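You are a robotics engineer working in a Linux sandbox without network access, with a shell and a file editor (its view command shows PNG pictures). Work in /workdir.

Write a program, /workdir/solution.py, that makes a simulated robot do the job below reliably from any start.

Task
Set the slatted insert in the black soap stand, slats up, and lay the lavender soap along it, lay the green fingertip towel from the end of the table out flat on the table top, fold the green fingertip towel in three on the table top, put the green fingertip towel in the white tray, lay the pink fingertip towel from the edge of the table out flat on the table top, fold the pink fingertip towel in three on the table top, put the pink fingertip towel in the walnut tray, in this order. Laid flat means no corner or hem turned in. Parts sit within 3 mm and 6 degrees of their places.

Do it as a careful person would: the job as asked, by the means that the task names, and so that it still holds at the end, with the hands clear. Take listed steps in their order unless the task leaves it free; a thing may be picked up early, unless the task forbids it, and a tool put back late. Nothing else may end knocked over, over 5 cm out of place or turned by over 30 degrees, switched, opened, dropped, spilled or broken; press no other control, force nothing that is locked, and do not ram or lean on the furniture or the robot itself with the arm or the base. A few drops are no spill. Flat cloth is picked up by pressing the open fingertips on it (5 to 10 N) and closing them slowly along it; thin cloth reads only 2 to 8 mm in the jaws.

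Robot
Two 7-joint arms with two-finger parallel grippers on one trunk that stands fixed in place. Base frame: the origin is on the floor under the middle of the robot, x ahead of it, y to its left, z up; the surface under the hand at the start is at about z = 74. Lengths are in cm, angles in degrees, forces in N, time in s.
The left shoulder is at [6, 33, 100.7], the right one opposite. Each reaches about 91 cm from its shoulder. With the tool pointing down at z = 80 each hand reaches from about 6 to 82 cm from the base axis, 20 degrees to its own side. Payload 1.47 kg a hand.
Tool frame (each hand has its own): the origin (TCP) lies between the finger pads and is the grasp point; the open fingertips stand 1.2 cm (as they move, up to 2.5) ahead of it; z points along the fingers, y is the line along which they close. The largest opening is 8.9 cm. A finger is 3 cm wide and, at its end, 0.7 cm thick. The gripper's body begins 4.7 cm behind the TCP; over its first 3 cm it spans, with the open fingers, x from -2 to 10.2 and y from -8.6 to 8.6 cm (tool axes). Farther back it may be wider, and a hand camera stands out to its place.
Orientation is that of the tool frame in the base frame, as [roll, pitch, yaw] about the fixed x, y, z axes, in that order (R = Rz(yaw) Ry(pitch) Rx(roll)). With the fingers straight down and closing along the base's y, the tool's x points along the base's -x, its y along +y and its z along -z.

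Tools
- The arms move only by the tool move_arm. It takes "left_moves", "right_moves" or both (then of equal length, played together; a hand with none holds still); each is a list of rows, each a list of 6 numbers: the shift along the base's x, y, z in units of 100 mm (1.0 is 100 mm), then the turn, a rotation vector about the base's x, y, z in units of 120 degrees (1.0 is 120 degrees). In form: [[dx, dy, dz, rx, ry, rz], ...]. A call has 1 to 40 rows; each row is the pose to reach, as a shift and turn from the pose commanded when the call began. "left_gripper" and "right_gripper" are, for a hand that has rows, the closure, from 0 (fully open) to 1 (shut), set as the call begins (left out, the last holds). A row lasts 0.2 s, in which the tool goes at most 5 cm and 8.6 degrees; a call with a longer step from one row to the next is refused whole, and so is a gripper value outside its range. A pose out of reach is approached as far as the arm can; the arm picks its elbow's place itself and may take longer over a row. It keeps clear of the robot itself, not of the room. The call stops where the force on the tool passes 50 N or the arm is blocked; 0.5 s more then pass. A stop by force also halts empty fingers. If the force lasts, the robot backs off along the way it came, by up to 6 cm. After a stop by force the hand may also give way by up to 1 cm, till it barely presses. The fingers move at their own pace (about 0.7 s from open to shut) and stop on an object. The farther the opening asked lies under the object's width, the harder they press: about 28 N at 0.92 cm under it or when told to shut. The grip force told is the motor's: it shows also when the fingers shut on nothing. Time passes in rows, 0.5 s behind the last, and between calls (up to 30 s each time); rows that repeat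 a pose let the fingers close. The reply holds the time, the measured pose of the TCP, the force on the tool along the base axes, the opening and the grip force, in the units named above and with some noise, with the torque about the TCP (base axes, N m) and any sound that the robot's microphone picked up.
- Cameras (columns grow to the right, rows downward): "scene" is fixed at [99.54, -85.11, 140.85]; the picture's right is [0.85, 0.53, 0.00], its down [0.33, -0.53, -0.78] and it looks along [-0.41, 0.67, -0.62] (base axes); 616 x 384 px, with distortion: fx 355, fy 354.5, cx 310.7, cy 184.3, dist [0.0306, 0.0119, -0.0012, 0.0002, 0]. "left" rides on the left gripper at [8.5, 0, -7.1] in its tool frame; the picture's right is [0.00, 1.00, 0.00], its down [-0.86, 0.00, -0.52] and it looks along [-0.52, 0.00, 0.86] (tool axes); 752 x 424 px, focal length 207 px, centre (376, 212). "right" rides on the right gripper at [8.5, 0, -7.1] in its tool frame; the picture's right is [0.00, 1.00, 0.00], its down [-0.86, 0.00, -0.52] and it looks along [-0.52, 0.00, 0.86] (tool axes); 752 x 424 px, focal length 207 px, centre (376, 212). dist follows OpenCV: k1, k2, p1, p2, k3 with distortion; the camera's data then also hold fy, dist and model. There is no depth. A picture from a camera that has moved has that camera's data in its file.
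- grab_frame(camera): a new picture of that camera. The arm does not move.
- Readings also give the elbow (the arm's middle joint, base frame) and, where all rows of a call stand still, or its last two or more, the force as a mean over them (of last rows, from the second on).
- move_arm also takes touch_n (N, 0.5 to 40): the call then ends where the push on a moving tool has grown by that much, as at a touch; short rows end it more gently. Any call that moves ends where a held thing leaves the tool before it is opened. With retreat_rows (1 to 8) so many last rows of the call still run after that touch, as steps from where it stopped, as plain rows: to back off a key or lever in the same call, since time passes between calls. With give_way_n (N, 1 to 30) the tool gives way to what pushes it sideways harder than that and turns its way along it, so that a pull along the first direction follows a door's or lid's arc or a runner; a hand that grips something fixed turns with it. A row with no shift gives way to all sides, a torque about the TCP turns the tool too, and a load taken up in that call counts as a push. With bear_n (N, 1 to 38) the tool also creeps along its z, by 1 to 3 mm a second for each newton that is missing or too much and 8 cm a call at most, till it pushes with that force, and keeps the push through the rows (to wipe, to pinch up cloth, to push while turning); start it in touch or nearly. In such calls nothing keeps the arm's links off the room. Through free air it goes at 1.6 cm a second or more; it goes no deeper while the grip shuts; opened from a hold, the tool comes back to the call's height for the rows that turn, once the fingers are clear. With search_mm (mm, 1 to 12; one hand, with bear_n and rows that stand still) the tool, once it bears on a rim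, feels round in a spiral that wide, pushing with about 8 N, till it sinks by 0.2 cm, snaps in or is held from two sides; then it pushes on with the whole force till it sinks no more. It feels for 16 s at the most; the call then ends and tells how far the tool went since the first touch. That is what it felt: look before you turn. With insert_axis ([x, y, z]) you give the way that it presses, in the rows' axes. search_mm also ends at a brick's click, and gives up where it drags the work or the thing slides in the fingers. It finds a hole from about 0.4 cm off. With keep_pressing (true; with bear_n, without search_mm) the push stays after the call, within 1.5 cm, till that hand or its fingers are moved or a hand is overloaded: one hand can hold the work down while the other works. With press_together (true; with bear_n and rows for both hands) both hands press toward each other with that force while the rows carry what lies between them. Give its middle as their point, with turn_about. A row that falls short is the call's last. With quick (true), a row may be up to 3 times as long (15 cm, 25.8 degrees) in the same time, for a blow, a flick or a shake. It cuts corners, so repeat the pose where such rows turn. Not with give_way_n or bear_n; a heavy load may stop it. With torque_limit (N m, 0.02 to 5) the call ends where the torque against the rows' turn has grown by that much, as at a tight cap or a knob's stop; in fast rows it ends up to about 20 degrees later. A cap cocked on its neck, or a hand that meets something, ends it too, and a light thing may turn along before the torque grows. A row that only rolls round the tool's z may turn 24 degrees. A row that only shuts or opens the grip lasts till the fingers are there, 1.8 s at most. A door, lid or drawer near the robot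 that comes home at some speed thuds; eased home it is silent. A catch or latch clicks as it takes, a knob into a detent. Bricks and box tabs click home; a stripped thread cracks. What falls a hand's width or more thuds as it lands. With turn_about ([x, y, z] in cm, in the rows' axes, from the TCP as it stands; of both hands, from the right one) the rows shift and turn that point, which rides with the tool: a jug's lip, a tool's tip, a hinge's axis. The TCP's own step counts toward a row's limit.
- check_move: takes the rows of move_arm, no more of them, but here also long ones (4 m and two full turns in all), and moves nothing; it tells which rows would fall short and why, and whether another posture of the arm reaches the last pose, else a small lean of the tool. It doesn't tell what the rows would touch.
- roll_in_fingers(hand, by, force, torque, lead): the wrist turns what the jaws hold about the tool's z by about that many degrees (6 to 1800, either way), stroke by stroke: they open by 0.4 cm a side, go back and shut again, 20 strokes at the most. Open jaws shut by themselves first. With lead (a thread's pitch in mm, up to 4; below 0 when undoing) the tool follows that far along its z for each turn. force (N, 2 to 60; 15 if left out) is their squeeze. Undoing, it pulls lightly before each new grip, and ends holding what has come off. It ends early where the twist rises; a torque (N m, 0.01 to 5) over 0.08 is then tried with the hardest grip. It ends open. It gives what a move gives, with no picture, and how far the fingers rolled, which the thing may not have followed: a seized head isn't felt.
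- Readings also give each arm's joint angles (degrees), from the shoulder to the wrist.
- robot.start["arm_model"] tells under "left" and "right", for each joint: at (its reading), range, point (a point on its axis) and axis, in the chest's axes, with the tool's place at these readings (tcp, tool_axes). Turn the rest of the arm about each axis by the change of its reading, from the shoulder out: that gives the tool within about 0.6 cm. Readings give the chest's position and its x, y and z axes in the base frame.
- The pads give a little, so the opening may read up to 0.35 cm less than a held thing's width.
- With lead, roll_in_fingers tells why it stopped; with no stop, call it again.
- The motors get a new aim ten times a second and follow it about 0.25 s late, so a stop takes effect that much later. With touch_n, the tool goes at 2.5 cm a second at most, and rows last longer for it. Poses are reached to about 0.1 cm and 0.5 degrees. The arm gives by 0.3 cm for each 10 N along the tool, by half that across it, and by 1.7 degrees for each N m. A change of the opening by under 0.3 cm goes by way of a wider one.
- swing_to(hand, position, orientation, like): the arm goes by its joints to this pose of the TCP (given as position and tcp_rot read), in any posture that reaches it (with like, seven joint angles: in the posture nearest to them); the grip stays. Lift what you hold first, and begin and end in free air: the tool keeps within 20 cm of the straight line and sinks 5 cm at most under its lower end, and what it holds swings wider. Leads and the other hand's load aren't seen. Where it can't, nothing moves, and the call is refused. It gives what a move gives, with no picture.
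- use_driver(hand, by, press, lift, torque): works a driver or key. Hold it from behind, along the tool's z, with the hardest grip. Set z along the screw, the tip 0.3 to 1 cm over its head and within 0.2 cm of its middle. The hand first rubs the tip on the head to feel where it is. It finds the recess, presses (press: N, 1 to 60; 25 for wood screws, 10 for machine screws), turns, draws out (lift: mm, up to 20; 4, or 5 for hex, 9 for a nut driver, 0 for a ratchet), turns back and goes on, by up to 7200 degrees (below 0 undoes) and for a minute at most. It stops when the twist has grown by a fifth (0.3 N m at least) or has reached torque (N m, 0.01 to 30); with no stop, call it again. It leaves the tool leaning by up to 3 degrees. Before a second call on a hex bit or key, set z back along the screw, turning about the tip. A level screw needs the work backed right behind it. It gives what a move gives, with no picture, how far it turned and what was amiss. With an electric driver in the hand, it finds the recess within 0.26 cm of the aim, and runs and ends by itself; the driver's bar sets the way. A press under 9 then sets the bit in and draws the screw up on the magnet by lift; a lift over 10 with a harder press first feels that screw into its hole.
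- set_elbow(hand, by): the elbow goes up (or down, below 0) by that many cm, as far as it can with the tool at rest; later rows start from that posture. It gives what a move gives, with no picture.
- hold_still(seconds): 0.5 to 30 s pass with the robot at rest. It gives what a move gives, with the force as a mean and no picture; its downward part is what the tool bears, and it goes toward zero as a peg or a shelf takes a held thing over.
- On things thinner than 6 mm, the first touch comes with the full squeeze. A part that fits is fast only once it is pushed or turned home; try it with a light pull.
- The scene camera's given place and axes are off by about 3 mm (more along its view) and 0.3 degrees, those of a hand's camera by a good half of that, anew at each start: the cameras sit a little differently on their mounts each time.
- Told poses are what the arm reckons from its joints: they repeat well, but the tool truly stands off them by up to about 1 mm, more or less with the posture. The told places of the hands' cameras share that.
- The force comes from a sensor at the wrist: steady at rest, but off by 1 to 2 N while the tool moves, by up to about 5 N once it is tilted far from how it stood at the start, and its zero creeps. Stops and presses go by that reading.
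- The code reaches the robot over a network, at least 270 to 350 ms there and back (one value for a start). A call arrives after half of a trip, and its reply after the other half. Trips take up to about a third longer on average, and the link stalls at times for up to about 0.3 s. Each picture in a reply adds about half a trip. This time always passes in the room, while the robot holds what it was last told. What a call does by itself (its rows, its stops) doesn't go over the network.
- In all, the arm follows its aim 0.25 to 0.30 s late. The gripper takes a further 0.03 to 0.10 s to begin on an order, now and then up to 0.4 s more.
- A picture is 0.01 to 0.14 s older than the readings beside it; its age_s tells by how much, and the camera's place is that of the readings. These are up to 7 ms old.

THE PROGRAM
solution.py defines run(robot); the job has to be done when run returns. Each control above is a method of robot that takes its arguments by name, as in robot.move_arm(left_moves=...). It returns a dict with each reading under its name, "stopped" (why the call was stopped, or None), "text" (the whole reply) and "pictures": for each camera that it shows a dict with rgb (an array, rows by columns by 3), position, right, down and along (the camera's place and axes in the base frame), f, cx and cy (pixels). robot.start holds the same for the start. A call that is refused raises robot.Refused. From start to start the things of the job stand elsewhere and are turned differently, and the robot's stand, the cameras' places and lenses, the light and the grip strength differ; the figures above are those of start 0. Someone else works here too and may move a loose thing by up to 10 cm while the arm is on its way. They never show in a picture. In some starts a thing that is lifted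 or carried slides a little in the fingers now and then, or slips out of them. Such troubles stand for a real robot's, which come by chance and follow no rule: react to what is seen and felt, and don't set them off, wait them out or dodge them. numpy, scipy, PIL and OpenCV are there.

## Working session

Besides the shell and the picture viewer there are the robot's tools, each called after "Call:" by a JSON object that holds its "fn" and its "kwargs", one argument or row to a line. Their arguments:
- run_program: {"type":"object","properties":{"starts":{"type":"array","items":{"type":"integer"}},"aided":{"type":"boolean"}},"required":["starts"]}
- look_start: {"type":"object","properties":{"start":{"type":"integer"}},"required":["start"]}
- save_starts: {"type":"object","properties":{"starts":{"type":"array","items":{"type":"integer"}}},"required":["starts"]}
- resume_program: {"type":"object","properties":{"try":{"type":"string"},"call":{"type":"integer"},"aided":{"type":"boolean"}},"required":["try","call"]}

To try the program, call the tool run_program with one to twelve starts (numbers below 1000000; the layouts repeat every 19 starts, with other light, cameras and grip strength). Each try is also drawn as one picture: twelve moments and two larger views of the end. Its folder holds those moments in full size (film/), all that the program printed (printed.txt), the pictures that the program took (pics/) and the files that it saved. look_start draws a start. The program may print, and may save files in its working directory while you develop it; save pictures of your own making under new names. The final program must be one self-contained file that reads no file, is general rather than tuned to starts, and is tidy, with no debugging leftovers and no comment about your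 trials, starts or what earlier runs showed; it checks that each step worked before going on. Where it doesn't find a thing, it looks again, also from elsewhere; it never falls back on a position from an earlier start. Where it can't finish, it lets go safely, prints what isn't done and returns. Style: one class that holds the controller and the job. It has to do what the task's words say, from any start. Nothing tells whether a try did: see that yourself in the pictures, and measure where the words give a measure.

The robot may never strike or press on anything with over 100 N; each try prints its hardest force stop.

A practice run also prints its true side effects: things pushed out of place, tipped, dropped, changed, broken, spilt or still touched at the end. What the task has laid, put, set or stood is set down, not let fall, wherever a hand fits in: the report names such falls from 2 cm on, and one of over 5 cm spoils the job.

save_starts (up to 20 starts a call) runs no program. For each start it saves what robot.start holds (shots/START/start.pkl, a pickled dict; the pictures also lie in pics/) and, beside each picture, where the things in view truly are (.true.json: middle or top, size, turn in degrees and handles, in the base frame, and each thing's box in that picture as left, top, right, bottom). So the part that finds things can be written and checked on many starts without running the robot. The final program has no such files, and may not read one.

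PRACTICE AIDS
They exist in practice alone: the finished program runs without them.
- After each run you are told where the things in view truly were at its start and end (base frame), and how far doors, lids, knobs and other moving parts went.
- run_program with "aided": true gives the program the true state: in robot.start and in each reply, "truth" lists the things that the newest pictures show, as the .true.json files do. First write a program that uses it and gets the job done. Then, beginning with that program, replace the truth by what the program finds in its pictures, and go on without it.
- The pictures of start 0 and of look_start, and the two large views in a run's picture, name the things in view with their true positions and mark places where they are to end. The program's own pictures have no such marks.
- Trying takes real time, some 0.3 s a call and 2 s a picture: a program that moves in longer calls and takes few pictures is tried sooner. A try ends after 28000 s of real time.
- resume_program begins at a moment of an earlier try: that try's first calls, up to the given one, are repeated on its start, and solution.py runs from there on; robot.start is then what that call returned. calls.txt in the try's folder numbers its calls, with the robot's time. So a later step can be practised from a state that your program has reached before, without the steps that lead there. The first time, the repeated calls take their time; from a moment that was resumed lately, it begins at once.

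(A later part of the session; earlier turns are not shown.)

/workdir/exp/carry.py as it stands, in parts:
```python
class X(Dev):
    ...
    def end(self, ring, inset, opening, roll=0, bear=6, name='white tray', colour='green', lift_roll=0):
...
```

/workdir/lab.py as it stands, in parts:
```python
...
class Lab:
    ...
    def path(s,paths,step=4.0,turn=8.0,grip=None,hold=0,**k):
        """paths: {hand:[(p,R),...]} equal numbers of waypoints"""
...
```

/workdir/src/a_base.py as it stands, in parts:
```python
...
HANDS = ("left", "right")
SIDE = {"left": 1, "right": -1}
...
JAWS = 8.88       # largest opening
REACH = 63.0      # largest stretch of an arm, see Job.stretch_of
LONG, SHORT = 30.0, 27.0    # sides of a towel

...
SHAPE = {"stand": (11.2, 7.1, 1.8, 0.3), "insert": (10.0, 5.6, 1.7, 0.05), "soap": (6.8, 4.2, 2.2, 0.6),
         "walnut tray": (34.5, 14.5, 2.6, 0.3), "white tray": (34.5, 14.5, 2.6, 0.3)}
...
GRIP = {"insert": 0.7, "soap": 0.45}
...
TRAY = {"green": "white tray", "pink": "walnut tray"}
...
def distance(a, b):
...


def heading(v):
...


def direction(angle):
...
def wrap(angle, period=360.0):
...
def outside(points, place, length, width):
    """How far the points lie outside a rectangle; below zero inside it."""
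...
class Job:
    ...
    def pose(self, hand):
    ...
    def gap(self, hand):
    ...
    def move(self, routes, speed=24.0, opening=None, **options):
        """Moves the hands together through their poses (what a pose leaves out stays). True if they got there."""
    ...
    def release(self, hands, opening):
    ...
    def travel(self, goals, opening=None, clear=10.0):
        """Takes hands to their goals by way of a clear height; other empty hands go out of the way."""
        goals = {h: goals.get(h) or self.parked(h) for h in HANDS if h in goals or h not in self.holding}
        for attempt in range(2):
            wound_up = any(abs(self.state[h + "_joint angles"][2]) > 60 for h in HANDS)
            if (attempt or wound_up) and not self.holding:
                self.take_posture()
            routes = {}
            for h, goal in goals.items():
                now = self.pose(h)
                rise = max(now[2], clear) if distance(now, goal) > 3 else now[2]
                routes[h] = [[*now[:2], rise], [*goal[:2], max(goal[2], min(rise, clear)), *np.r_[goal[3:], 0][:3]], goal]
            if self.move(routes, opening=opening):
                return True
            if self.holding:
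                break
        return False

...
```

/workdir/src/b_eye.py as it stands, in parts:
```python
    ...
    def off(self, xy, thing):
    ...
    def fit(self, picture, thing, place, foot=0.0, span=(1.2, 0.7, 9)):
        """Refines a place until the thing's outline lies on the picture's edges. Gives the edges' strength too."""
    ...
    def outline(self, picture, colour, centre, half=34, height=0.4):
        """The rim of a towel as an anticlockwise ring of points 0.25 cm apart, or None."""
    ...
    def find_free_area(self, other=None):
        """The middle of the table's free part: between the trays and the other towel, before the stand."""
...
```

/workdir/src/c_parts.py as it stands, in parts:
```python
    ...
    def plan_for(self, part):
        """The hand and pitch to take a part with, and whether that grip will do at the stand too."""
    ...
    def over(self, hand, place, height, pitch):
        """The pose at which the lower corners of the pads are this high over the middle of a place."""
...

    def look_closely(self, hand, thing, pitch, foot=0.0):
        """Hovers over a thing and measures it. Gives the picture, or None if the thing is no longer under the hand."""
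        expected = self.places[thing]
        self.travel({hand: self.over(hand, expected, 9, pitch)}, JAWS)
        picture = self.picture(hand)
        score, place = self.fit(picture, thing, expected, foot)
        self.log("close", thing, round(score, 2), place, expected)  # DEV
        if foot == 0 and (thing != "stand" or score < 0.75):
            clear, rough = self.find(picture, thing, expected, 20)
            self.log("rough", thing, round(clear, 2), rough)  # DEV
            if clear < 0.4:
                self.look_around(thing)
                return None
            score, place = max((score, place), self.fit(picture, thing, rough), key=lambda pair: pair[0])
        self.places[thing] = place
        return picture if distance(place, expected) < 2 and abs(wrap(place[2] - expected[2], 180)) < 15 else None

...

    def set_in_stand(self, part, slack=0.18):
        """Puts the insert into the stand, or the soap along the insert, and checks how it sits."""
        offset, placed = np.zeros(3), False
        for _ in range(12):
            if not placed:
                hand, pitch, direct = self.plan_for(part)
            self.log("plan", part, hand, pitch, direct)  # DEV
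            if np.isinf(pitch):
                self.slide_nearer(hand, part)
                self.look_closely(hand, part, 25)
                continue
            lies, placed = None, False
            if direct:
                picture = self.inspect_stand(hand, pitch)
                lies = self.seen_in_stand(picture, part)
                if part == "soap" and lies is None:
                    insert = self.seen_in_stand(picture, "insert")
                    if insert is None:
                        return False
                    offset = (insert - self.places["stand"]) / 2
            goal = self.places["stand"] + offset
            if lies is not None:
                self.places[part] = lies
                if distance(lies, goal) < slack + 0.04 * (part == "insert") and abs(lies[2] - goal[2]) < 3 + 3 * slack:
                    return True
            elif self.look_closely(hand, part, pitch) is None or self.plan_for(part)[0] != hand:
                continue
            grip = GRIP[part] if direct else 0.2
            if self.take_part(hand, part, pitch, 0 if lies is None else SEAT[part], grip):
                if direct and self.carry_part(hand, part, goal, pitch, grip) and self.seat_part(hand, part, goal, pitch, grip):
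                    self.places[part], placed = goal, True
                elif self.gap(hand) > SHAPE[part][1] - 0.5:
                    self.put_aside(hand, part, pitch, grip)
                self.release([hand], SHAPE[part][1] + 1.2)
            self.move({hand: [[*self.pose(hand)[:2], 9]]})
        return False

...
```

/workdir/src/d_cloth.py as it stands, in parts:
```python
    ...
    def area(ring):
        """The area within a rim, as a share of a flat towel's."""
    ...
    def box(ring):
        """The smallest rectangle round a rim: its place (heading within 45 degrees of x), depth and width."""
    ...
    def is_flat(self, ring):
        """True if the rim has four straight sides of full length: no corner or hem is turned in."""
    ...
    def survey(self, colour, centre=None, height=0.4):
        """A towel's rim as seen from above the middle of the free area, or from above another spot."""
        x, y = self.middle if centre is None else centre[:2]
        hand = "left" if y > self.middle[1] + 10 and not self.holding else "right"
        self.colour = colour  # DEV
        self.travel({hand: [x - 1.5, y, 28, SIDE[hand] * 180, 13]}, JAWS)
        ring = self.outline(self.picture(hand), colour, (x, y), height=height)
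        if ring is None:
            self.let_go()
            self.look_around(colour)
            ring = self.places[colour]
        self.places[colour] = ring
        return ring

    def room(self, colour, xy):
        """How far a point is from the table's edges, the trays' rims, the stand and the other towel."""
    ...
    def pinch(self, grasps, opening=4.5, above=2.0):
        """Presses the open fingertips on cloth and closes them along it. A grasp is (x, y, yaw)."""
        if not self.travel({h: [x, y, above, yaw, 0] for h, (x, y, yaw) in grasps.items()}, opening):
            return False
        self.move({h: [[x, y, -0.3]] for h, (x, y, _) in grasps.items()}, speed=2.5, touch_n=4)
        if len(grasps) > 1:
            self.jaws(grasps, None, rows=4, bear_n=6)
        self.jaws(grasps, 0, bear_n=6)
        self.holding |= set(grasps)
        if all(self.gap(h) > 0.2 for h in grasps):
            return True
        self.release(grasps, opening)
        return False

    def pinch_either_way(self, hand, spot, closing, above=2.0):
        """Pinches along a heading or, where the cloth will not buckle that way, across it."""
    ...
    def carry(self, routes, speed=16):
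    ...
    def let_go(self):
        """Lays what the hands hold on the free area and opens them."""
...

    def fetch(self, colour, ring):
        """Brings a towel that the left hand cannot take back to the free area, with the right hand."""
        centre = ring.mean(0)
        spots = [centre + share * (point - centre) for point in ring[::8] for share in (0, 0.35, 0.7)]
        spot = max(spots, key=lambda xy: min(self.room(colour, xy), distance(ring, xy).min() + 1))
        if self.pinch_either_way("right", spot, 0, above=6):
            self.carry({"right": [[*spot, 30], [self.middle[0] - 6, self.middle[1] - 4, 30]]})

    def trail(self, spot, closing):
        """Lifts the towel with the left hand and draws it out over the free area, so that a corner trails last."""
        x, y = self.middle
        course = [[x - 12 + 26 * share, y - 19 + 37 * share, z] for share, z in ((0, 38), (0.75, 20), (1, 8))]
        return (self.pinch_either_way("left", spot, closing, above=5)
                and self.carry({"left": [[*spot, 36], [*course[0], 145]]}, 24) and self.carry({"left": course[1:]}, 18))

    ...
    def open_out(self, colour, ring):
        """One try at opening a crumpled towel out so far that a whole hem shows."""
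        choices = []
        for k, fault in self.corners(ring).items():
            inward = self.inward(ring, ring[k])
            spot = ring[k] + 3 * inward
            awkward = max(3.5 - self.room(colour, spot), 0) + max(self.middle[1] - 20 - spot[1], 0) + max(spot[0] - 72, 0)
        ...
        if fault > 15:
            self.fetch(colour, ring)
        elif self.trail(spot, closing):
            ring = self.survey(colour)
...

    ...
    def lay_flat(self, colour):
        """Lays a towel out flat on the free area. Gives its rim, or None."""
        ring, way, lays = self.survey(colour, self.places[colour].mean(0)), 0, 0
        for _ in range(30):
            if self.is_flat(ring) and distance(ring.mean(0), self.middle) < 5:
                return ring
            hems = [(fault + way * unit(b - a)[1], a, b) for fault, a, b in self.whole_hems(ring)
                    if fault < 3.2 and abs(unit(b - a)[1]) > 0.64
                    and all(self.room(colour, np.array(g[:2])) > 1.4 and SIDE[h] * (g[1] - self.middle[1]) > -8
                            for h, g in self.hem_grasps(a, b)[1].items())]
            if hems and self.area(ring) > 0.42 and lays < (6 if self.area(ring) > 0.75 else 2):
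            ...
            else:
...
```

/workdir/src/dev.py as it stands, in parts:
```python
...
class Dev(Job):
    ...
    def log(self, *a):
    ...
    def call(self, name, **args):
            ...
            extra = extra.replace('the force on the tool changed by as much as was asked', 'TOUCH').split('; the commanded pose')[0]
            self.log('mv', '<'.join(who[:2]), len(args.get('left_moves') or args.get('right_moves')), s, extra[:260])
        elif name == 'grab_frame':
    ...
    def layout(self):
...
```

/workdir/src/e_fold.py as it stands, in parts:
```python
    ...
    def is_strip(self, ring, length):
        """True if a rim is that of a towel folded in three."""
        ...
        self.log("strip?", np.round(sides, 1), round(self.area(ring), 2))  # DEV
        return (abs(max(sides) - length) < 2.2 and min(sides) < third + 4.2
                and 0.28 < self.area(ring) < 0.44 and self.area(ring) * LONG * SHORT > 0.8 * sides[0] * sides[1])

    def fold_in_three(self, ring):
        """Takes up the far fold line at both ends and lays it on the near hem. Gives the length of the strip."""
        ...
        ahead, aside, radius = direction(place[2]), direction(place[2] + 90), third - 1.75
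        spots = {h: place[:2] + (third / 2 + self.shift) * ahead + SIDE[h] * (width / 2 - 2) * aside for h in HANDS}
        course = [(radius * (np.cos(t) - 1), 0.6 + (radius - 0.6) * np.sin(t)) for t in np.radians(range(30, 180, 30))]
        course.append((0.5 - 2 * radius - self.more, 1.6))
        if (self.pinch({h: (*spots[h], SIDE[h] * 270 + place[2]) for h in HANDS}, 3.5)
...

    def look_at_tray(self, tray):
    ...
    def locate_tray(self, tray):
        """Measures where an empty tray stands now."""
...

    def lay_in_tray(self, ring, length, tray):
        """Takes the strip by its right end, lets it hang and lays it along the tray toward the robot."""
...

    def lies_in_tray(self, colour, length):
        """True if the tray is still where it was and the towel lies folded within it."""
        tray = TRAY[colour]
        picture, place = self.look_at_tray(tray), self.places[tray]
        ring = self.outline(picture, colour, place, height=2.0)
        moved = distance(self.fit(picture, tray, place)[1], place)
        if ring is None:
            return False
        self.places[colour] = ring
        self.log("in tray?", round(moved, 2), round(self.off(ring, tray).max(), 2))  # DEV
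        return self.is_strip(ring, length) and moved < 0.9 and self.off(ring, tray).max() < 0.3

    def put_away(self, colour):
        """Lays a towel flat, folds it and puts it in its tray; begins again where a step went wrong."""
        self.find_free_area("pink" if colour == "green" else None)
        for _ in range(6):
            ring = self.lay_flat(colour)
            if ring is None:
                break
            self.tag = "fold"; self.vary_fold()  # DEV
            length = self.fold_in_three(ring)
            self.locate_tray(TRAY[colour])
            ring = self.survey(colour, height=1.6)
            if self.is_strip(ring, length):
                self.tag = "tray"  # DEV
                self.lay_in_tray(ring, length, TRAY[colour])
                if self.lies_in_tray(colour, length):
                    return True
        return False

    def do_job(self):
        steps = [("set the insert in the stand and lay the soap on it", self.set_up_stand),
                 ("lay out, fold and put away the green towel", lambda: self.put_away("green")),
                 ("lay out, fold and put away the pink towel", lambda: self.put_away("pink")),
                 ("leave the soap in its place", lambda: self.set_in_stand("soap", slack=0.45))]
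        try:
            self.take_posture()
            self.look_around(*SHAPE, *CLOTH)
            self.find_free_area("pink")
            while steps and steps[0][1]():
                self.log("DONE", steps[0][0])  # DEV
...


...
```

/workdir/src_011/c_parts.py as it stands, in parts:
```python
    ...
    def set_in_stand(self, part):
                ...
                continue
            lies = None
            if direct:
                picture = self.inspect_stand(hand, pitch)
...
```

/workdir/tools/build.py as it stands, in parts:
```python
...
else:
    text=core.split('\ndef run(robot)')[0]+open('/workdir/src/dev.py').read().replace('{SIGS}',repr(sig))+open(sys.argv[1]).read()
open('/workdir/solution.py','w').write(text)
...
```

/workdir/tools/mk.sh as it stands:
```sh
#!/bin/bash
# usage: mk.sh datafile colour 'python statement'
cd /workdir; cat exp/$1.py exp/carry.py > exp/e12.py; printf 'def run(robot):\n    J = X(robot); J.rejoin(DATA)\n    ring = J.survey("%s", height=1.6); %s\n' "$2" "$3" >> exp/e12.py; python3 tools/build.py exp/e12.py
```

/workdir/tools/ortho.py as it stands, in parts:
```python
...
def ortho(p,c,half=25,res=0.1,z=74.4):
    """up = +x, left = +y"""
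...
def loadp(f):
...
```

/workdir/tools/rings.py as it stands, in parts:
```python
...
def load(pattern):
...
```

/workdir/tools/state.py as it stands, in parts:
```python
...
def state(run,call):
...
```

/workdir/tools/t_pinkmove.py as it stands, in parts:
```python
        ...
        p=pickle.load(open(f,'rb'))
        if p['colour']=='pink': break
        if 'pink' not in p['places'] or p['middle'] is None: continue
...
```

```bash
cd /workdir; sed -i "s/p\['colour'\]=='pink'/p.get('colour')=='pink'/" tools/t_pinkmove.py; python3 tools/t_pinkmove.py 'runs/01[13]_*'; echo; grep "leant\|blocked\|struck\|bump" runs/0*/log.txt | sed 's/runs.//; s/.log.txt:\[ *[0-9]* *[0-9.]*//' | sed 's/ F\[[^]]*\]//g' | cut -c1-210 | head -30; python3 - <<'E'
import pickle,glob
for n in (213,215):
    p=pickle.load(open(glob.glob(f'runs/013_start75/p{n:03d}*')[0],'rb')); s=p['state']
    print({k:s[k] for k in s if k.startswith('left') and ('joint' in k or 'elbow' in k or 'position' in k or 'rot' in k)})
E
cat tools/kin.py | head -60
```

```text
57 gap 20.2 moved 0.0; 58 gap 20.1 moved 0.0; 59 gap 21.0 moved 0.3; 60 gap 20.3 moved 0.0; 61 gap 19.4 moved 0.0; 62 gap 19.0 moved 0.0; 63 gap 24.1 moved 0.0; 64 gap 19.7 moved 0.0; 65 gap 19.5 moved 0.1; 66 gap 20.8 moved 0.0; 67 gap 20.2 moved 0.5; 68 gap 20.3 moved 0.0; 69 gap 18.5 moved 0.0; 70 gap 19.4 moved 0.0; 71 gap 18.5 moved 0.0; 72 gap 16.7 moved 27.1; 73 gap 20.7 moved 0.1; 74 gap 23.6 moved 0.0; 75 gap 20.5 moved 0.0; 76 gap 20.2 moved 0.0; 78 gap 20.6 moved 0.2; 80 gap 19.9 moved 0.0; 84 gap 19.7 moved 0.1; 87 gap 20.0 moved 0.0; 
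007_start14 #66] pinch<spread 19 L[55.2, 2.1, 8.5] g3.49 R[52.0, -10.0, 7.7] g3.44 stops so far: 1 | stopped in row 2 (left hand): the arm was blocked (hand on the other arm); the commanded pose is now the meas
007_start15 #60] pinch<spread 5 L[26.2, 8.7, 1.4] g3.44 R[28.3, -3.9, 1.3] g3.44 stops so far: 1 | stopped in row 2 (left hand): the arm was blocked (hand on the other arm); the commanded pose is now the measur
008_start5 #32] run<<module> 15 L[74.4, 8.5, 6.8] g6.01 left hand out of reach, approached as far as the arm can: row 5 (row 5: the arm is stretched; short by 0.6 cm and 0.0 degrees) | the left forearm leant on
008_start5 #33] run<<module> 3 L[74.4, 8.5, 6.8] g3.19 the left forearm leant on something, up to 16 N
008_start5 #34] run<<module> 1 L[74.5, 8.6, 6.9] g3.19 left hand out of reach, approached as far as the arm can: row 1 (row 1: the arm is stretched; short by 1.9 cm and 1.0 degrees) | the left forearm leant on 
008_start5 #35] run<<module> 21 L[56.3, 6.6, 7.3] g3.19 left hand out of reach, approached as far as the arm can: row 17 (row 17: joint 2, 6 at its end (1 is at the shoulder); short by 0.3 cm and 1.0 degrees) |
008_start5 #37] run<<module> 40 L[50.7, 5.7, 2.8] g3.19 the left forearm leant on something, up to 9 N | stops so far: 1 | stopped in row 33 (left hand): the force on the tool changed by as much as was asked; t
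008_start5 #41] run<<module> 16 L[62.4, 7.3, 8.7] g8.88 R[42.0, -32.5, 25.0] g8.88 the left forearm leant on something, up to 21 N | stops so far: 2 | stopped in row 7 (left hand): the arm was blocked; the comm
008_start5 #43] run<<module> 4 L[63.5, 7.9, 8.7] g6.01 the left forearm leant on something, up to 49 N | hardest press of base, trunk or arm so far: 33 N | stops so far: 3 | stopped in row 2 (left hand): the ar
008_start5 #44] run<<module> 29 L[72.5, 8.7, 5.0] g6.01 the left forearm leant on something, up to 70 N | hardest press of base, trunk or arm so far: 38 N | stops so far: 3 | stopped in row 23 (left hand): the 
008_start5 #45] run<<module> 3 L[72.6, 8.8, 5.4] g3.19 the left forearm leant on something, up to 28 N | hardest press of base, trunk or arm so far: 38 N | stops so far: 3
008_start5 #46] run<<module> 2 L[75.7, 9.5, 7.3] g3.19 the left forearm leant on something, up to 29 N | hardest press of base, trunk or arm so far: 38 N | stops so far: 3
008_start5 #47] run<<module> 12 L[69.7, 8.8, 7.6] g3.19 the left forearm leant on something, up to 15 N | hardest press of base, trunk or arm so far: 38 N | stops so far: 4 | stopped in row 4 (left hand): the a
008_start5 #49] run<<module> 40 L[66.9, 8.2, 7.7] g3.19 the left forearm leant on something, up to 53 N | hardest press of base, trunk or arm so far: 51 N | stops so far: 5 | stopped in row 15 (left hand): the 
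008_start5 #50] run<<module> 3 L[67.0, 8.3, 7.7] g5.8 the left forearm leant on something, up to 11 N | hardest press of base, trunk or arm so far: 51 N | stops so far: 5
008_start5 #51] run<<module> 4 L[65.2, 8.0, 8.0] g5.8 the left forearm leant on something, up to 34 N | hardest press of base, trunk or arm so far: 51 N | stops so far: 6 | stopped in row 2 (left hand): the arm
008_start5 #53] run<<module> 13 L[74.0, 9.3, 11.1] g8.88 R[42.0, -32.5, 25.0] g8.88 left hand out of reach, approached as far as the arm can: row 8 (row 8: the arm is stretched; short by 0.5 cm and 8.0 degrees)
008_start5 #55] run<<module> 6 L[73.9, 9.3, 11.3] g6.01 left hand out of reach, approached as far as the arm can: row 1 (row 1: the arm is stretched; short by 0.9 cm and 7.0 degrees) | the left forearm leant on
008_start5 #56] run<<module> 24 L[73.8, 9.2, 11.3] g6.01 left hand out of reach, approached as far as the arm can: row 1 (row 1: the arm is stretched; short by 0.3 cm and 7.0 degrees) | the left forearm leant o
008_start5 #57] run<<module> 3 L[73.8, 9.2, 11.4] g3.19 the left forearm leant on something, up to 41 N | hardest press of base, trunk or arm so far: 51 N | stops so far: 7
008_start5 #58] run<<module> 6 L[73.7, 9.1, 11.4] g3.19 left hand out of reach, approached as far as the arm can: row 1 (row 1: the arm is stretched; short by 0.6 cm and 7.0 degrees) | the left forearm leant on
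008_start5 #59] run<<module> 16 L[57.4, 6.9, 9.2] g3.19 left hand out of reach, approached as far as the arm can: row 11 (row 11: joint 5, 7 at its end (1 is at the shoulder); short by 2.2 cm and 8.0 degrees) |
008_start5 #61] run<<module> 40 L[55.2, 6.5, 7.6] g3.19 left hand out of reach, approached as far as the arm can: row 15 (row 15: joint 5, 7 at its end (1 is at the shoulder); short by 0.4 cm and 1.0 degrees) |
008_start8 #9] run<<module> 21 L[80.3, 8.8, 9.9] g8.87 R[42.2, -32.3, 25.5] g8.87 left hand out of reach, approached as far as the arm can: row 18 (row 18: the arm is stretched; short by 0.7 cm and 8.0 degrees)
008_start8 #11] run<<module> 7 L[80.7, 8.5, 10.9] g7.41 left hand out of reach, approached as far as the arm can: row 2 (row 2: the arm is stretched; short by 0.4 cm and 4.0 degrees) | the left wrist leant on s
008_start8 #12] run<<module> 26 L[81.6, 8.4, 9.1] g7.41 left hand out of reach, approached as far as the arm can: row 9 (row 9: the arm is stretched; short by 0.2 cm and 5.0 degrees) | the left wrist leant on s
008_start8 #13] run<<module> 3 L[81.6, 8.5, 9.0] g4.59 the left forearm leant on something, up to 17 N | stops so far: 3
008_start8 #14] run<<module> 7 L[82.0, 8.0, 12.6] g4.59 left hand out of reach, approached as far as the arm can: row 2 (row 2: the arm is stretched; short by 0.5 cm and 7.0 degrees) | the left forearm leant on
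008_start8 #15] run<<module> 15 L[62.5, 6.9, 9.2] g4.59 left hand out of reach, approached as far as the arm can: row 9 (row 9: joint 5, 7 at its end (1 is at the shoulder); short by 2.6 cm and 6.0 degrees) | t
008_start8 #17] run<<module> 40 L[60.5, 6.8, 8.6] g4.59 left hand out of reach, approached as far as the arm can: row 14 (row 14: joint 5, 7 at its end (1 is at the shoulder); short by 0.4 cm and 1.0 degrees) |
{'left_position': [41.95, 17.18, 101.41], 'left_tcp_rot': [180.0, -0.1, -0.2], 'left_joint angles': [34.9, -16.7, -9.9, 126.1, -3.1, 70.3, 26.2], 'left_elbow': [3.7, 35.71, 130.3], "left joints allow a turn about the tool's z of": [210.0, -150.0]}
{'left_position': [32.06, 8.64, 104.38], 'left_tcp_rot': [180.0, -13.1, 0.3], 'left_joint angles': [39.3, -31.8, 7.7, 136.0, -5.9, 66.5, 48.4], 'left_elbow': [-2.98, 39.4, 128.4], "left joints allow a turn about the tool's z of": [280.0, -170.0]}
import numpy as np, pickle
from scipy.spatial.transform import Rotation as Rot
from scipy.optimize import least_squares
import sys; sys.path.insert(0,'/workdir')
from lab import ori
S=pickle.load(open('/workdir/shots/0/start.pkl','rb'))
CH=np.array([0,0,100.71])
def rod(a,t):
    K=np.array([[0,-a[2],a[1]],[a[2],0,-a[0]],[-a[1],a[0],0]]); return np.eye(3)+np.sin(t)*K+(1-np.cos(t))*K@K
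def fk(h,q,all=False):
    m=S['arm_model'][h]; R=np.eye(3); t=np.zeros(3); pts=[]; ax=[]
    for i in range(7):
        p=np.array(m['point'][i]); a=np.array(m['axis'][i]); a/=np.linalg.norm(a)
        pts.append(R@p+t+CH); ax.append(R@a)
        Ri=rod(a,np.radians(q[i]-m['at'][i]))
        t=R@(p-Ri@p)+t; R=R@Ri
    P=R@np.array(m['tcp'])+t+CH; T=R@np.array(m['tool_axes']).T
    return (P,T,np.array(pts),np.array(ax)) if all else (P,T)
def ik(h,p,R,q0=None,it=60):
    m=S['arm_model'][h]; q=np.array(m['at'] if q0 is None else q0,float); rg=np.array(m['range'])
    for _ in range(it):
        P,T,pts,ax=fk(h,q,True)
        e=np.r_[p-P,30*Rot.from_matrix(R@T.T).as_rotvec()]
        if np.linalg.norm(e)<0.02: break
        J=np.r_[np.cross(ax,P-pts).T,30*ax.T]
        e*=min(1,8/np.linalg.norm(e))
        q=np.clip(q+np.degrees(J.T@np.linalg.solve(J@J.T+4*np.eye(6),e)),rg[:,0],rg[:,1])
    P,T=fk(h,q)
    return q,np.linalg.norm(np.r_[p-P,30*Rot.from_matrix(R@T.T).as_rotvec()])
if __name__=='__main__':
    for h in ['left','right']:
        print(h,fk(h,[26.8, 28.3, 13.4, 119.0, -11.4, 33.7, -131.7] if h=='left' else [-87.9, 43.7, 117.7, 124.5, -38.4, 81.4, -135.5]))
    for z in [76,85,100,115,125]:
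      for pitch in [-30,0,15,30,45,60,90]:
        q=None
        for r in range(45,110):
            q,e=ik('right',np.array([6+r,-33,z]),ori(0,pitch),q)
            if e>0.2: break
        print(z,pitch,r-1,end=' | ')
      print()
```

```bash
cd /workdir; grep -c "leant" runs/0{09,10,11,13}*/log.txt | grep -v ":0"; ls runs/013_start75/film; python3 - <<'E'
import cv2,glob,numpy as np
a=cv2.imread(sorted(glob.glob('shots/18/pics/*scene*.png'))[0]); fs=sorted(glob.glob('runs/013_start75/film/*'))
b=[cv2.imread(f) for f in (fs[6],fs[-1])]
h=420; cv2.imwrite('view/a.png',np.hstack([cv2.resize(x,(x.shape[1]*h//x.shape[0],h)) for x in [a]+b]))
E
```

```text
runs/010_start40/log.txt:3
runs/013_start75/log.txt:2
00_0s.png
01_34s.png
02_71s.png
03_95s.png
04_130s.png
05_192s.png
06_243s.png
07_342s.png
08_429s.png
09_534s.png
10_740s.png
11_790s.png
```

View /workdir/view/a.png

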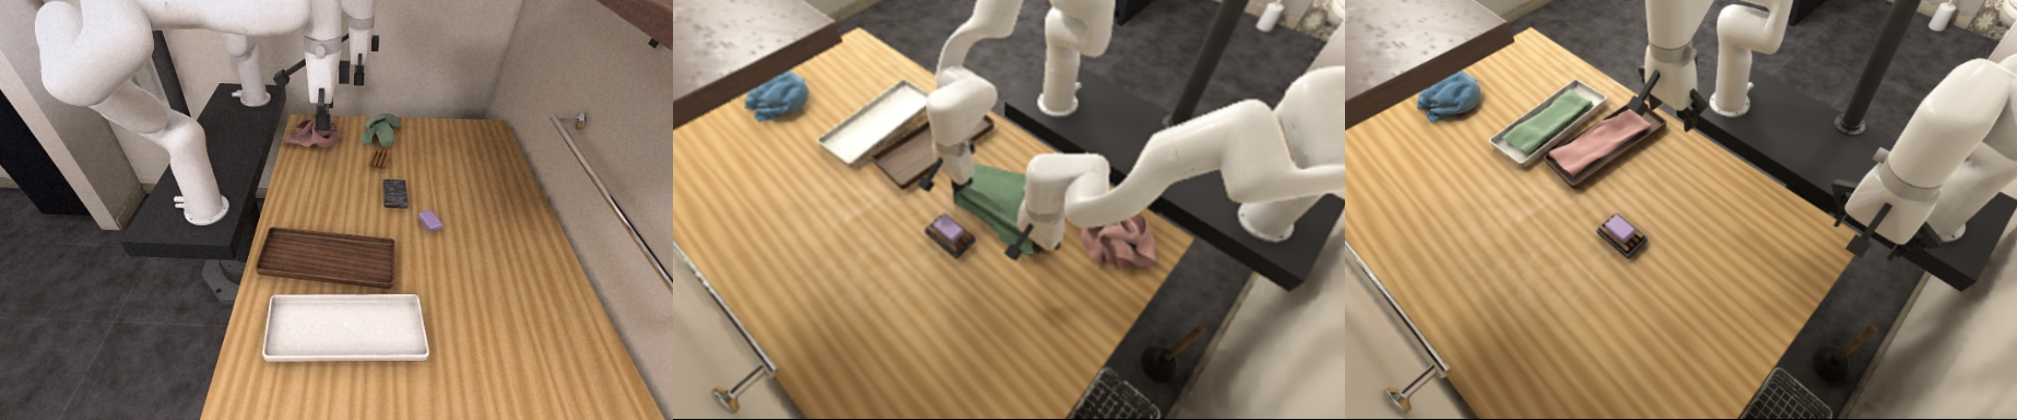

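```bash
cd /workdir; grep -B1 "leant" runs/010_start40/log.txt | sed 's/ F\[[^]]*\]//g' | cut -c1-220; cat > tools/t_wall.py <<'E'
import sys,glob,pickle; sys.path.insert(0,'tools')
from ortho import *; from montage import montage
ims=[]
for f in ('runs/013_start75/p004_left.pkl','runs/013_start75/p215_left.pkl'):
    p=loadp(f); ims.append(p['rgb'][...,::-1].copy()); print(p['position'],p['bounds'])
p=loadp('runs/013_start75/p004_left.pkl'); im=ortho(p,(50,30),106,0.5,0.0)
for y in range(0,81,10):
    u=int((30-y+106)/0.5); cv2.line(im,(u,0),(u,10),(0,255,255),1); cv2.putText(im,str(y),(u-6,22),0,.3,(0,255,255),1)
ims.append(im); cv2.imwrite('view/a.png',np.hstack(ims))
E
python3 tools/t_wall.py; python3 - <<'E'
import pickle,glob,numpy as np
for d in sorted(glob.glob('runs/01[13]_*')):
    m=[]
    for f in glob.glob(d+'/p*.pkl'):
        p=pickle.load(open(f,'rb'))
        if p['bounds'] is not None: m.append((round(p['state']['left_elbow'][1]-p['bounds'][2],1),p['state']['left_joint angles'][3]))
    print(d[-2:],max(m)[0],max(x[1] for x in m),end='; ')
E
```

```text
[ 613 308.2 #125] mv trail<open_out 16 L[34.7, -9.3, 39.4] g0.45 left hand out of reach, approached as far as the arm can: row 1 (row 1: the arm would meet the other arm; short by 1.5 cm and 0.0 degrees)
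[ 617 309.3 #126] mv let_go<lay_flat 13 L[34.7, -9.3, 39.5] g0.45 left hand out of reach, approached as far as the arm can: row 1 (row 1: the arm would meet the other arm; short by 2.8 cm and 0.0 degrees) | the right wri
[ 624 311.6 #127] mv let_go<lay_flat 3 L[34.7, -9.3, 39.4] g4.99 the right wrist leant on something, up to 4 N
--
[ 649 337.3 #145] mv pinch<pinch_tip 40 L[34.9, -9.3, 38.1] g4.48 left hand out of reach, approached as far as the arm can: row 2 (row 2: the arm would meet the other arm; short by 0.7 cm and 0.0 degrees)
[ 651 339.4 #146] mv pinch<pinch_tip 3 L[35.0, -9.4, 38.0] g0.0 left hand out of reach, approached as far as the arm can: row 2 (row 2: the arm would meet the robot's body; short by 0.0 cm and 0.0 degrees) | the right wr
[ 53.76  20.   124.18] None
[ 38.83   8.66 113.16] (np.float64(21.875), np.float64(-114.0), np.float64(22.75))
57 -2.4 131.8; 58 5.4 131.6; 59 -13.6 129.6; 60 -3.4 131.8; 61 11.2 132.1; 62 -11.5 130.9; 63 -0.4 133.5; 64 -9.1 157.1; 65 -8.8 130.3; 66 -10.0 159.2; 67 3.8 131.7; 68 -15.7 131.4; 69 -8.5 130.9; 70 10.8 141.6; 71 -13.2 145.3; 72 7.9 145.3; 73 16.7 138.9; 74 6.5 137.6; 75 16.6 136.0; 76 17.4 143.7; 78 -8.8 136.7; 80 4.6 150.2; 84 7.4 140.2; 87 -9.6 150.2; 
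```

View /workdir/view/a.png

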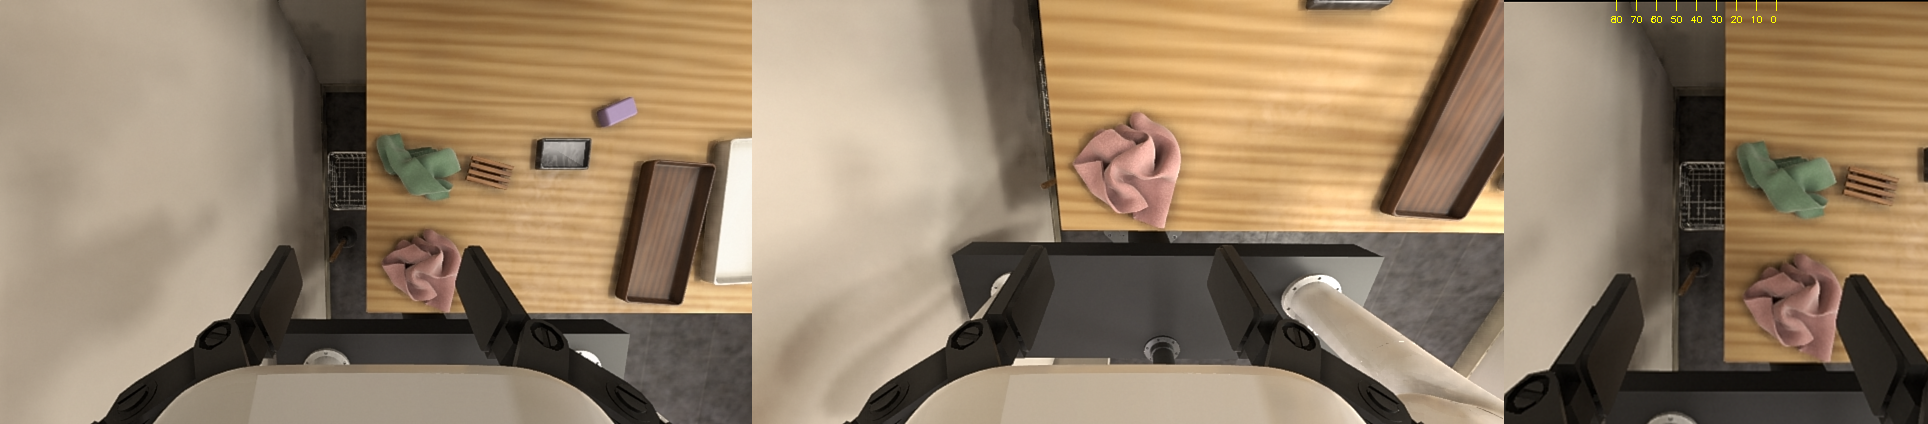

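```bash
cd /workdir; cp -r src src_013; python3 - <<'E'
def sub(f,a,b):
    s=open(f).read(); assert s.count(a)==1,(f,a,s.count(a)); open(f,'w').write(s.replace(a,b))
A,B,C,D,F=('src/'+n for n in ('a_base.py','b_eye.py','c_parts.py','d_cloth.py','e_fold.py'))
sub(A,"""            wound_up = any(abs(self.state[h + "_joint angles"][2]) > 60 for h in HANDS)
""","""            wound_up = (any(abs(self.state[h + "_joint angles"][2]) > 60 for h in HANDS)
                        or self.bounds and self.state["left_elbow"][1] > max(self.bounds[2] + 8, 38))
""")
sub(A,"*np.r_[goal[3:], 0][:3]], goal]","*np.r_[goal[3:], 0, 0][:3]], goal]")
# parts
sub(C,"""        self.travel({hand: self.over(hand, expected, 9, pitch)}, JAWS)
        picture = self.picture(hand)
        score, place = self.fit(picture, thing, expected, foot)
        self.log("close", thing, round(score, 2), place, expected)  # DEV
        if foot == 0 and (thing != "stand" or score < 0.75):""","""        x, y, height, yaw, _ = self.over(hand, expected, 9, pitch)
        back = (4 if thing == "stand" else 0) * direction(yaw)
        self.travel({hand: [x + back[0], y + back[1], height, yaw, pitch]}, JAWS)
        picture = self.picture(hand)
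        score, place = self.fit(picture, thing, expected)
        self.log("close", thing, round(score, 2), place, expected)  # DEV
        if thing != "stand" or score < 0.8:""")
sub(C,"def look_closely(self, hand, thing, pitch, foot=0.0):","def look_closely(self, hand, thing, pitch):")
sub(C,"def set_in_stand(self, part, slack=0.18):","def set_in_stand(self, part, slack=0.16):")
sub(C,"""        offset, placed = np.zeros(3), False
        for _ in range(12):""","""        offset, drift, placed = np.zeros(3), np.zeros(3), False
        for _ in range(14):""")
sub(C,"""            lies, placed = None, False
""","""            lies = None
""")
sub(C,"""                if distance(lies, goal) < slack + 0.04 * (part == "insert") and abs(lies[2] - goal[2]) < 3 + 3 * slack:
                    return True
            elif self.look_closely(hand, part, pitch) is None or self.plan_for(part)[0] != hand:
                continue
            grip = GRIP[part] if direct else 0.2
""","""                if distance(lies, goal) < slack and abs(lies[2] - goal[2]) < 3 + 3 * slack:
                    return True
                if placed and distance(lies, goal) < 0.5:
                    drift[:2] += 0.6 * (lies - goal)[:2]
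                    slack += 0.04 * (slack < 0.25)
            placed = False
            if lies is None and (self.look_closely(hand, part, pitch) is None or self.plan_for(part)[0] != hand):
                continue
            grip, goal = GRIP[part] if direct else 0.2, goal - drift
""")
# cloth
sub(D,"""        x, y = self.middle if centre is None else centre[:2]
        hand = "left" if y > self.middle[1] + 10 and not self.holding else "right"
        self.colour = colour  # DEV
        self.travel({hand: [x - 1.5, y, 28, SIDE[hand] * 180, 13]}, JAWS)
        ring = self.outline(self.picture(hand), colour, (x, y), height=height)
""","""        x, y = self.middle if centre is None else centre[:2]
        hand = "left" if y > self.middle[1] + 10 and not self.holding else "right"
        self.colour = colour  # DEV
        self.travel({hand: [max(x - 1.5, RAISED[hand]), y, 28, SIDE[hand] * 180, 13]}, JAWS)
        picture = self.picture(hand)
        heap = self.outline(picture, "pink", (x, y)) if colour == "green" and centre is None else None
        if heap is not None:
            self.places["pink"] = heap
        ring = self.outline(picture, colour, (x, y), height=height)
""")
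sub(A,"""LONG, SHORT""","""RAISED = {"left": 42.0, "right": 34.0}    # least x of a raised hand, so that its elbow does not swing out behind
LONG, SHORT""") if False else None
sub(A,"""LONG, SHORT = 30.0, 27.0""","""RAISED = {"left": 42.0, "right": 34.0}    # least x of a raised hand, so that its elbow does not swing far out
LONG, SHORT = 30.0, 27.0""")
sub(D,"""A grasp is (x, y, yaw).\"\"\"
        if not self.travel({h: [x, y, above, yaw, 0] for h, (x, y, yaw) in grasps.items()}, opening):
            return False
        self.move({h: [[x, y, -0.3]] for h, (x, y, _) in grasps.items()}, speed=2.5, touch_n=4)""","""A grasp is a pose without a height.\"\"\"
        if not self.travel({h: [x, y, above, *stance] for h, (x, y, *stance) in grasps.items()}, opening):
            return False
        self.move({h: [[*grasp[:2], -0.3]] for h, grasp in grasps.items()}, speed=2.5, touch_n=4)""")
sub(D,"""    def fetch(self, colour, ring):
        \"\"\"Brings a towel that the left hand cannot take back to the free area, with the right hand.\"\"\"
        centre = ring.mean(0)
        spots = [centre + share * (point - centre) for point in ring[::8] for share in (0, 0.35, 0.7)]
        spot = max(spots, key=lambda xy: min(self.room(colour, xy), distance(ring, xy).min() + 1))
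        if self.pinch_either_way("right", spot, 0, above=6):
            self.carry({"right": [[*spot, 30], [self.middle[0] - 6, self.middle[1] - 4, 30]]})
""","""    def pick_up(self, hand, colour):
        \"\"\"Lifts a towel by a spot well within it and clear of other things.\"\"\"
        ring = self.places[colour]
        spots = [ring.mean(0) + share * (point - ring.mean(0)) for point in ring[::8] for share in (0, 0.35, 0.7)]
        spot = max(spots, key=lambda xy: min(self.room(colour, xy), distance(ring, xy).min() + 1))
        return (self.pinch_either_way(hand, spot, 0, above=7)
                and self.carry({hand: [[*spot, 9], [max(spot[0], RAISED[hand]), spot[1], 30]]}))

    def clear_free_area(self):
        \"\"\"Moves the pink towel, which lies in the green one's way, to the far left corner.\"\"\"
        goal = np.array([self.middle[0] + 21, self.bounds[2] - 13])
        if self.pick_up("left", "pink") and self.carry({"left": [[*goal, 28], [*goal, 4]]}):
            self.release(["left"], 5)
        self.let_go()
        self.survey("pink", goal)
        self.find_free_area("pink")
""")
sub(D,"""self.carry({"left": [[*spot, 36], [*course[0], 145]]}, 24) and self.carry({"left": course[1:]}, 18))""",
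"""self.carry({"left": [[max(spot[0], RAISED["left"]), spot[1], 36], [*course[0], 145]]}, 24)
                and self.carry({"left": course[1:]}, 18))""")
sub(D,"""            self.fetch(colour, ring)
""","""            if self.pick_up("right", colour):
                self.carry({"right": [[*(self.middle - [6, 4]), 30]]})
""")
sub(D,"""        for _ in range(30):
            if self.is_flat(ring)""","""        for _ in range(30):
            if (colour == "green" and distance(ring.mean(0), self.middle) < 20
                    and outside(self.places["pink"], np.r_[self.middle, 0], 32, 35.6).min() < 0):
                self.tag = "clear"  # DEV
                self.clear_free_area()
                ring = self.survey(colour)
            if self.is_flat(ring)""")
# fold
s=open(F).read()
a=s.index("    def lay_in_tray"); b=s.index("    def lies_in_tray")
s=s[:a]+'''    def scoop_up(self, colour, ring):
        """Slips a finger under one end of the strip to take all three layers. Gives the way that end points, or None."""
        place, _, width = self.box(ring)
        ends = []
        for side in (-1, 1):
            outward = side * direction(place[2] + 90)
            spot = ring[(ring - place[:2]) @ outward > width / 2 - 3].mean(0)
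            spot += (width / 2 - (spot - place[:2]) @ outward) * outward
            ends.append((min(self.off(spot, "walnut tray"), distance(self.places["pink"], spot).min() - 2 if colour == "green" else 20),
                         side, spot - 2.2 * outward, outward))
        _, side, spot, outward = max(ends, key=lambda end: end[0])
        if self.pinch({"right": (*spot, place[2] - 180, 0, 18 * side)}, 6.4, 3):
            if self.gap("right") > 0.7 and self.carry({"right": [[*(spot - 6 * outward), 10]]}) and self.gap("right") > 0.62:
                return outward
            self.move({"right": [[*(spot - 1.5 * outward), 2.2]]}, speed=10)
        return None

    def lay_in_tray(self, outward, length, tray):
        """Lets the strip hang before the table and draws it over the tray's near rim, which smooths its layers."""
        goal, (x, y, _, yaw, *_) = self.places[tray], self.pose("right")
        along = direction(goal[2])
        first, last = (self.bounds[0] - 3.5 - goal[0]) / along[0], length / 2 - 2.5
        course = (first, length + 2), (first, 10), (-10, 7), (4, 5), (last, 4.5), (last - 1, 2.2)
        route = [[*(goal[:2] + u * along), z] for u, z in course]
        route[0].append(yaw + wrap(goal[2] - heading(outward)))
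        route[3] += [route[0][3], 0, 0]
        if self.carry({"right": [[x + 3, y, length + 2], route[0]]}) and self.carry({"right": route[1:]}, 11):
            self.release(["right"], 4.5)
        self.let_go()

'''+s[b:]
a=s.index("    def lies_in_tray"); b=s.index("    def do_job")
s=s[:a]+'''    def lies_in_tray(self, colour, length):
        """True if the towel lies folded within the rim of its tray."""
        tray = TRAY[colour]
        picture = self.look_at_tray(tray)
        score, place = self.fit(picture, tray, self.places[tray])
        ring = self.outline(picture, colour, place, height=2.0)
        if ring is None:
            return False
        self.places[colour], beyond = ring, outside(ring, place, *SHAPE[tray][:2]).max()
        self.log("in tray?", round(score, 2), round(distance(place, self.places[tray]), 2), round(beyond, 2))  # DEV
        return self.is_strip(ring, length) and distance(place, self.places[tray]) < 1.2 and beyond < 0.3

    def put_in_tray(self, colour, length):
        """Puts the folded towel in its tray. True if it lies there neatly."""
        self.locate_tray(TRAY[colour])
        for _ in range(4):
            ring = self.survey(colour, height=1.6)
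            if not self.is_strip(ring, length):
                break
            self.tag = "tray"  # DEV
            outward = self.scoop_up(colour, ring)
            if outward is not None:
                self.lay_in_tray(outward, length, TRAY[colour])
                return self.lies_in_tray(colour, length)
            self.let_go()
        return False

    def put_away(self, colour):
        """Lays a towel flat, folds it and puts it in its tray; begins again where a step went wrong."""
        self.find_free_area("pink" if colour == "green" else None)
        for _ in range(6):
            ring = self.lay_flat(colour)
            if ring is None:
                break
            self.tag = "fold"  # DEV
            if self.put_in_tray(colour, self.fold_in_three(ring)):
                return True
        return False

'''+s[b:]
s=s.replace("self.shift","0.8").replace("0.5 - 2 * radius - self.more","-0.9 - 2 * radius")
s=s.replace("min(sides) < third + 4.2","min(sides) < third + 3.3").replace("self.area(ring) < 0.44","self.area(ring) < 0.43")
open(F,'w').write(s)
sub('src/dev.py',"""s, extra[:260])""","""s, extra[:260], *(['ELBOW', round(r['left_elbow'][1] - self.bounds[2], 1), r['left_joint angles'][1:3]] if self.bounds and r['left_elbow'][1] > self.bounds[2] + 12 else []))""")
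E
cat > exp/e13.py <<'E'

class X(Dev):
    def vary(self):
        self.k = getattr(self, 'k', self.layout()) + 1
        self.far, self.deep = ((36, 2.0), (44, 1.2))[self.k % 2]
def run(robot):
    J = X(robot); J.do_job(); print(round(J.state['time']))
E
tools/mk.sh d71 green 'J.colour="green"; print(J.put_in_tray("green", 27))'; grep -n "def set_in_stand" -A48 src/c_parts.py
```

```text
119:    def set_in_stand(self, part, slack=0.16):
120-        """Puts the insert into the stand, or the soap along the insert, and checks how it sits."""
121-        offset, drift, placed = np.zeros(3), np.zeros(3), False
122-        for _ in range(14):
123-            if not placed:
124-                hand, pitch, direct = self.plan_for(part)
125-            self.log("plan", part, hand, pitch, direct)  # DEV
126-            if np.isinf(pitch):
127-                self.slide_nearer(hand, part)
128-                self.look_closely(hand, part, 25)
129-                continue
130-            lies = None
131-            if direct:
132-                picture = self.inspect_stand(hand, pitch)
133-                lies = self.seen_in_stand(picture, part)
134-                if part == "soap" and lies is None:
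135-                    insert = self.seen_in_stand(picture, "insert")
136-                    if insert is None:
137-                        return False
138-                    offset = (insert - self.places["stand"]) / 2
139-            goal = self.places["stand"] + offset
140-            if lies is not None:
141-                self.places[part] = lies
142-                if distance(lies, goal) < slack and abs(lies[2] - goal[2]) < 3 + 3 * slack:
143-                    return True
144-                if placed and distance(lies, goal) < 0.5:
145-                    drift[:2] += 0.6 * (lies - goal)[:2]
146-                    slack += 0.04 * (slack < 0.25)
147-            placed = False
148-            if lies is None and (self.look_closely(hand, part, pitch) is None or self.plan_for(part)[0] != hand):
149-                continue
150-            grip, goal = GRIP[part] if direct else 0.2, goal - drift
151-            if self.take_part(hand, part, pitch, 0 if lies is None else SEAT[part], grip):
152-                if direct and self.carry_part(hand, part, goal, pitch, grip) and self.seat_part(hand, part, goal, pitch, grip):
153-                    self.places[part], placed = goal, True
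154-                elif self.gap(hand) > SHAPE[part][1] - 0.5:
155-                    self.put_aside(hand, part, pitch, grip)
156-                self.release([hand], SHAPE[part][1] + 1.2)
157-            self.move({hand: [[*self.pose(hand)[:2], 9]]})
158-        return False
159-
160-    def set_up_stand(self):
161-        return any(self.set_in_stand("insert") and self.set_in_stand("soap") for _ in range(3))
```

Call:
{"fn": "resume_program", "kwargs": {
  "try": "013_start71",
  "call": 78,
  "aided": true
}}

```text
start 71: the program ran to its end; ended at 257 s after 18 calls; force stops 0; side effects: none; picture: runs/019_start71/film.png
truly, at the start (base frame, cm): slatted insert middle [67.2, 23.1, 74.8], turned -61.0 degrees; lavender soap middle [71.4, -10.4, 75.1], turned 173.0 degrees; fingertip towel middle [63.7, 40.3, 76.5], its own corners [[68.6, 39.5, 74.3], [63.5, 31.4, 74.3], [56.8, 32.4, 74.3], [71.7, 44.6, 74.3]], 23% lying open; table top top [70.0, -15.5, 74.0], turned -90.0 degrees; tray white top [51.9, -36.3, 74.6], turned -9.0 degrees; fingertip towel middle [40.0, 38.2, 76.0], its own corners [[43.3, 45.8, 74.3], [49.0, 37.9, 74.3], [28.0, 33.2, 74.3], [41.1, 43.4, 76.7]], 34% lying open; tray walnut top [47.8, -16.2, 74.6], turned -5.0 degrees; walnut tray middle [47.8, -16.2, 75.3], turned -5.0 degrees; soap stand middle [67.0, 6.5, 74.9], turned -90.0 degrees; white tray middle [51.9, -36.3, 75.3], turned -9.0 degrees
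truly, at the end (base frame, cm): slatted insert middle [67.0, 6.5, 75.8], turned -90.0 degrees; lavender soap middle [67.0, 6.4, 77.8], turned -90.0 degrees; fingertip towel middle [50.5, -35.2, 75.7], its own corners [[64.8, -33.3, 75.2], [52.0, -42.2, 74.9], [36.6, -24.5, 76.4], [40.3, -30.6, 75.6]], 45% lying open; table top top [70.0, -15.5, 74.0], turned -90.0 degrees; tray white top [51.9, -36.3, 74.6], turned -9.0 degrees; fingertip towel middle [40.0, 38.2, 76.0], its own corners [[43.3, 45.8, 74.3], [49.0, 37.9, 74.3], [28.0, 33.2, 74.3], [41.1, 43.4, 76.7]], 34% lying open; tray walnut top [47.8, -16.2, 74.6], turned -5.0 degrees; white tray middle [51.9, -36.3, 75.3], turned -9.0 degrees; walnut tray middle [47.8, -16.2, 75.3], turned -5.0 degrees
False
```

```bash
cd /workdir; d=$(ls -d runs/* | tail -1); cut -c1-170 $d/log.txt | grep -v " pic " | sed 's/ F\[[^]]*\]//g'
```

```text
[   1 209.0 #1] mv travel<survey 3 L[42.0, 49.0, 25.0] g8.89 R[43.0, 11.0, 28.0] g8.89 
[   5 213.1 #3] mv travel<look_at_tray 12 L[42.0, 49.1, 25.0] g8.89 R[50.4, -36.3, 28.1] g8.89 
[   6 213.1 #4] tray white tray 0.86 [ 51.67 -36.39 -10.  ]
[   9 217.6 #5] mv travel<survey 12 L[42.0, 49.0, 25.0] g8.89 R[43.1, 11.0, 28.0] g8.89 
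[  10 217.6 #6] strip? [10.6 27.4] 0.33
[  13 221.8 #7] mv travel<pinch 8 L[42.0, 49.0, 25.0] g6.4 R[36.3, -0.5, 3.1] g6.4 
[  15 224.1 #8] mv pinch<scoop_up 7 R[36.3, -0.5, 0.7] g6.4 stopped in row 7 (right hand): TOUCH
[  23 226.6 #9] mv pinch<scoop_up 3 R[36.3, -0.4, 0.7] g1.09 
[  31 229.2 #10] mv carry<scoop_up 4 R[36.3, 5.2, 9.6] g1.05 
[  44 234.5 #11] mv carry<lay_in_tray 20 R[23.6, -32.2, 29.0] g0.94 
[  66 241.7 #12] mv carry<lay_in_tray 31 R[61.8, -37.9, 2.2] g0.9 
[  71 243.7 #13] mv lay_in_tray<put_in_tray 3 R[61.8, -37.8, 2.2] g4.49 
[  74 245.6 #14] mv take_posture<travel 5 R[61.7, -37.8, 18.0] g4.49 
[  77 249.8 #15] swing_to time: 249.8 | left_position: [41.98, 48.99, 101.46] | left_tcp_r None
[  81 252.4 #16] swing_to time: 252.4 | left_position: [44.02, 22.09, 104.0] | left_tcp_ro None
[  83 255.9 #17] mv travel<look_at_tray 8 L[42.0, 48.8, 25.0] g8.89 R[50.4, -36.4, 28.0] g8.89 
[  84 255.9 #18] in tray? 1.22 0.23 3.15
[  84 255.9 #18] strip? [31.  17.7] 0.44
```

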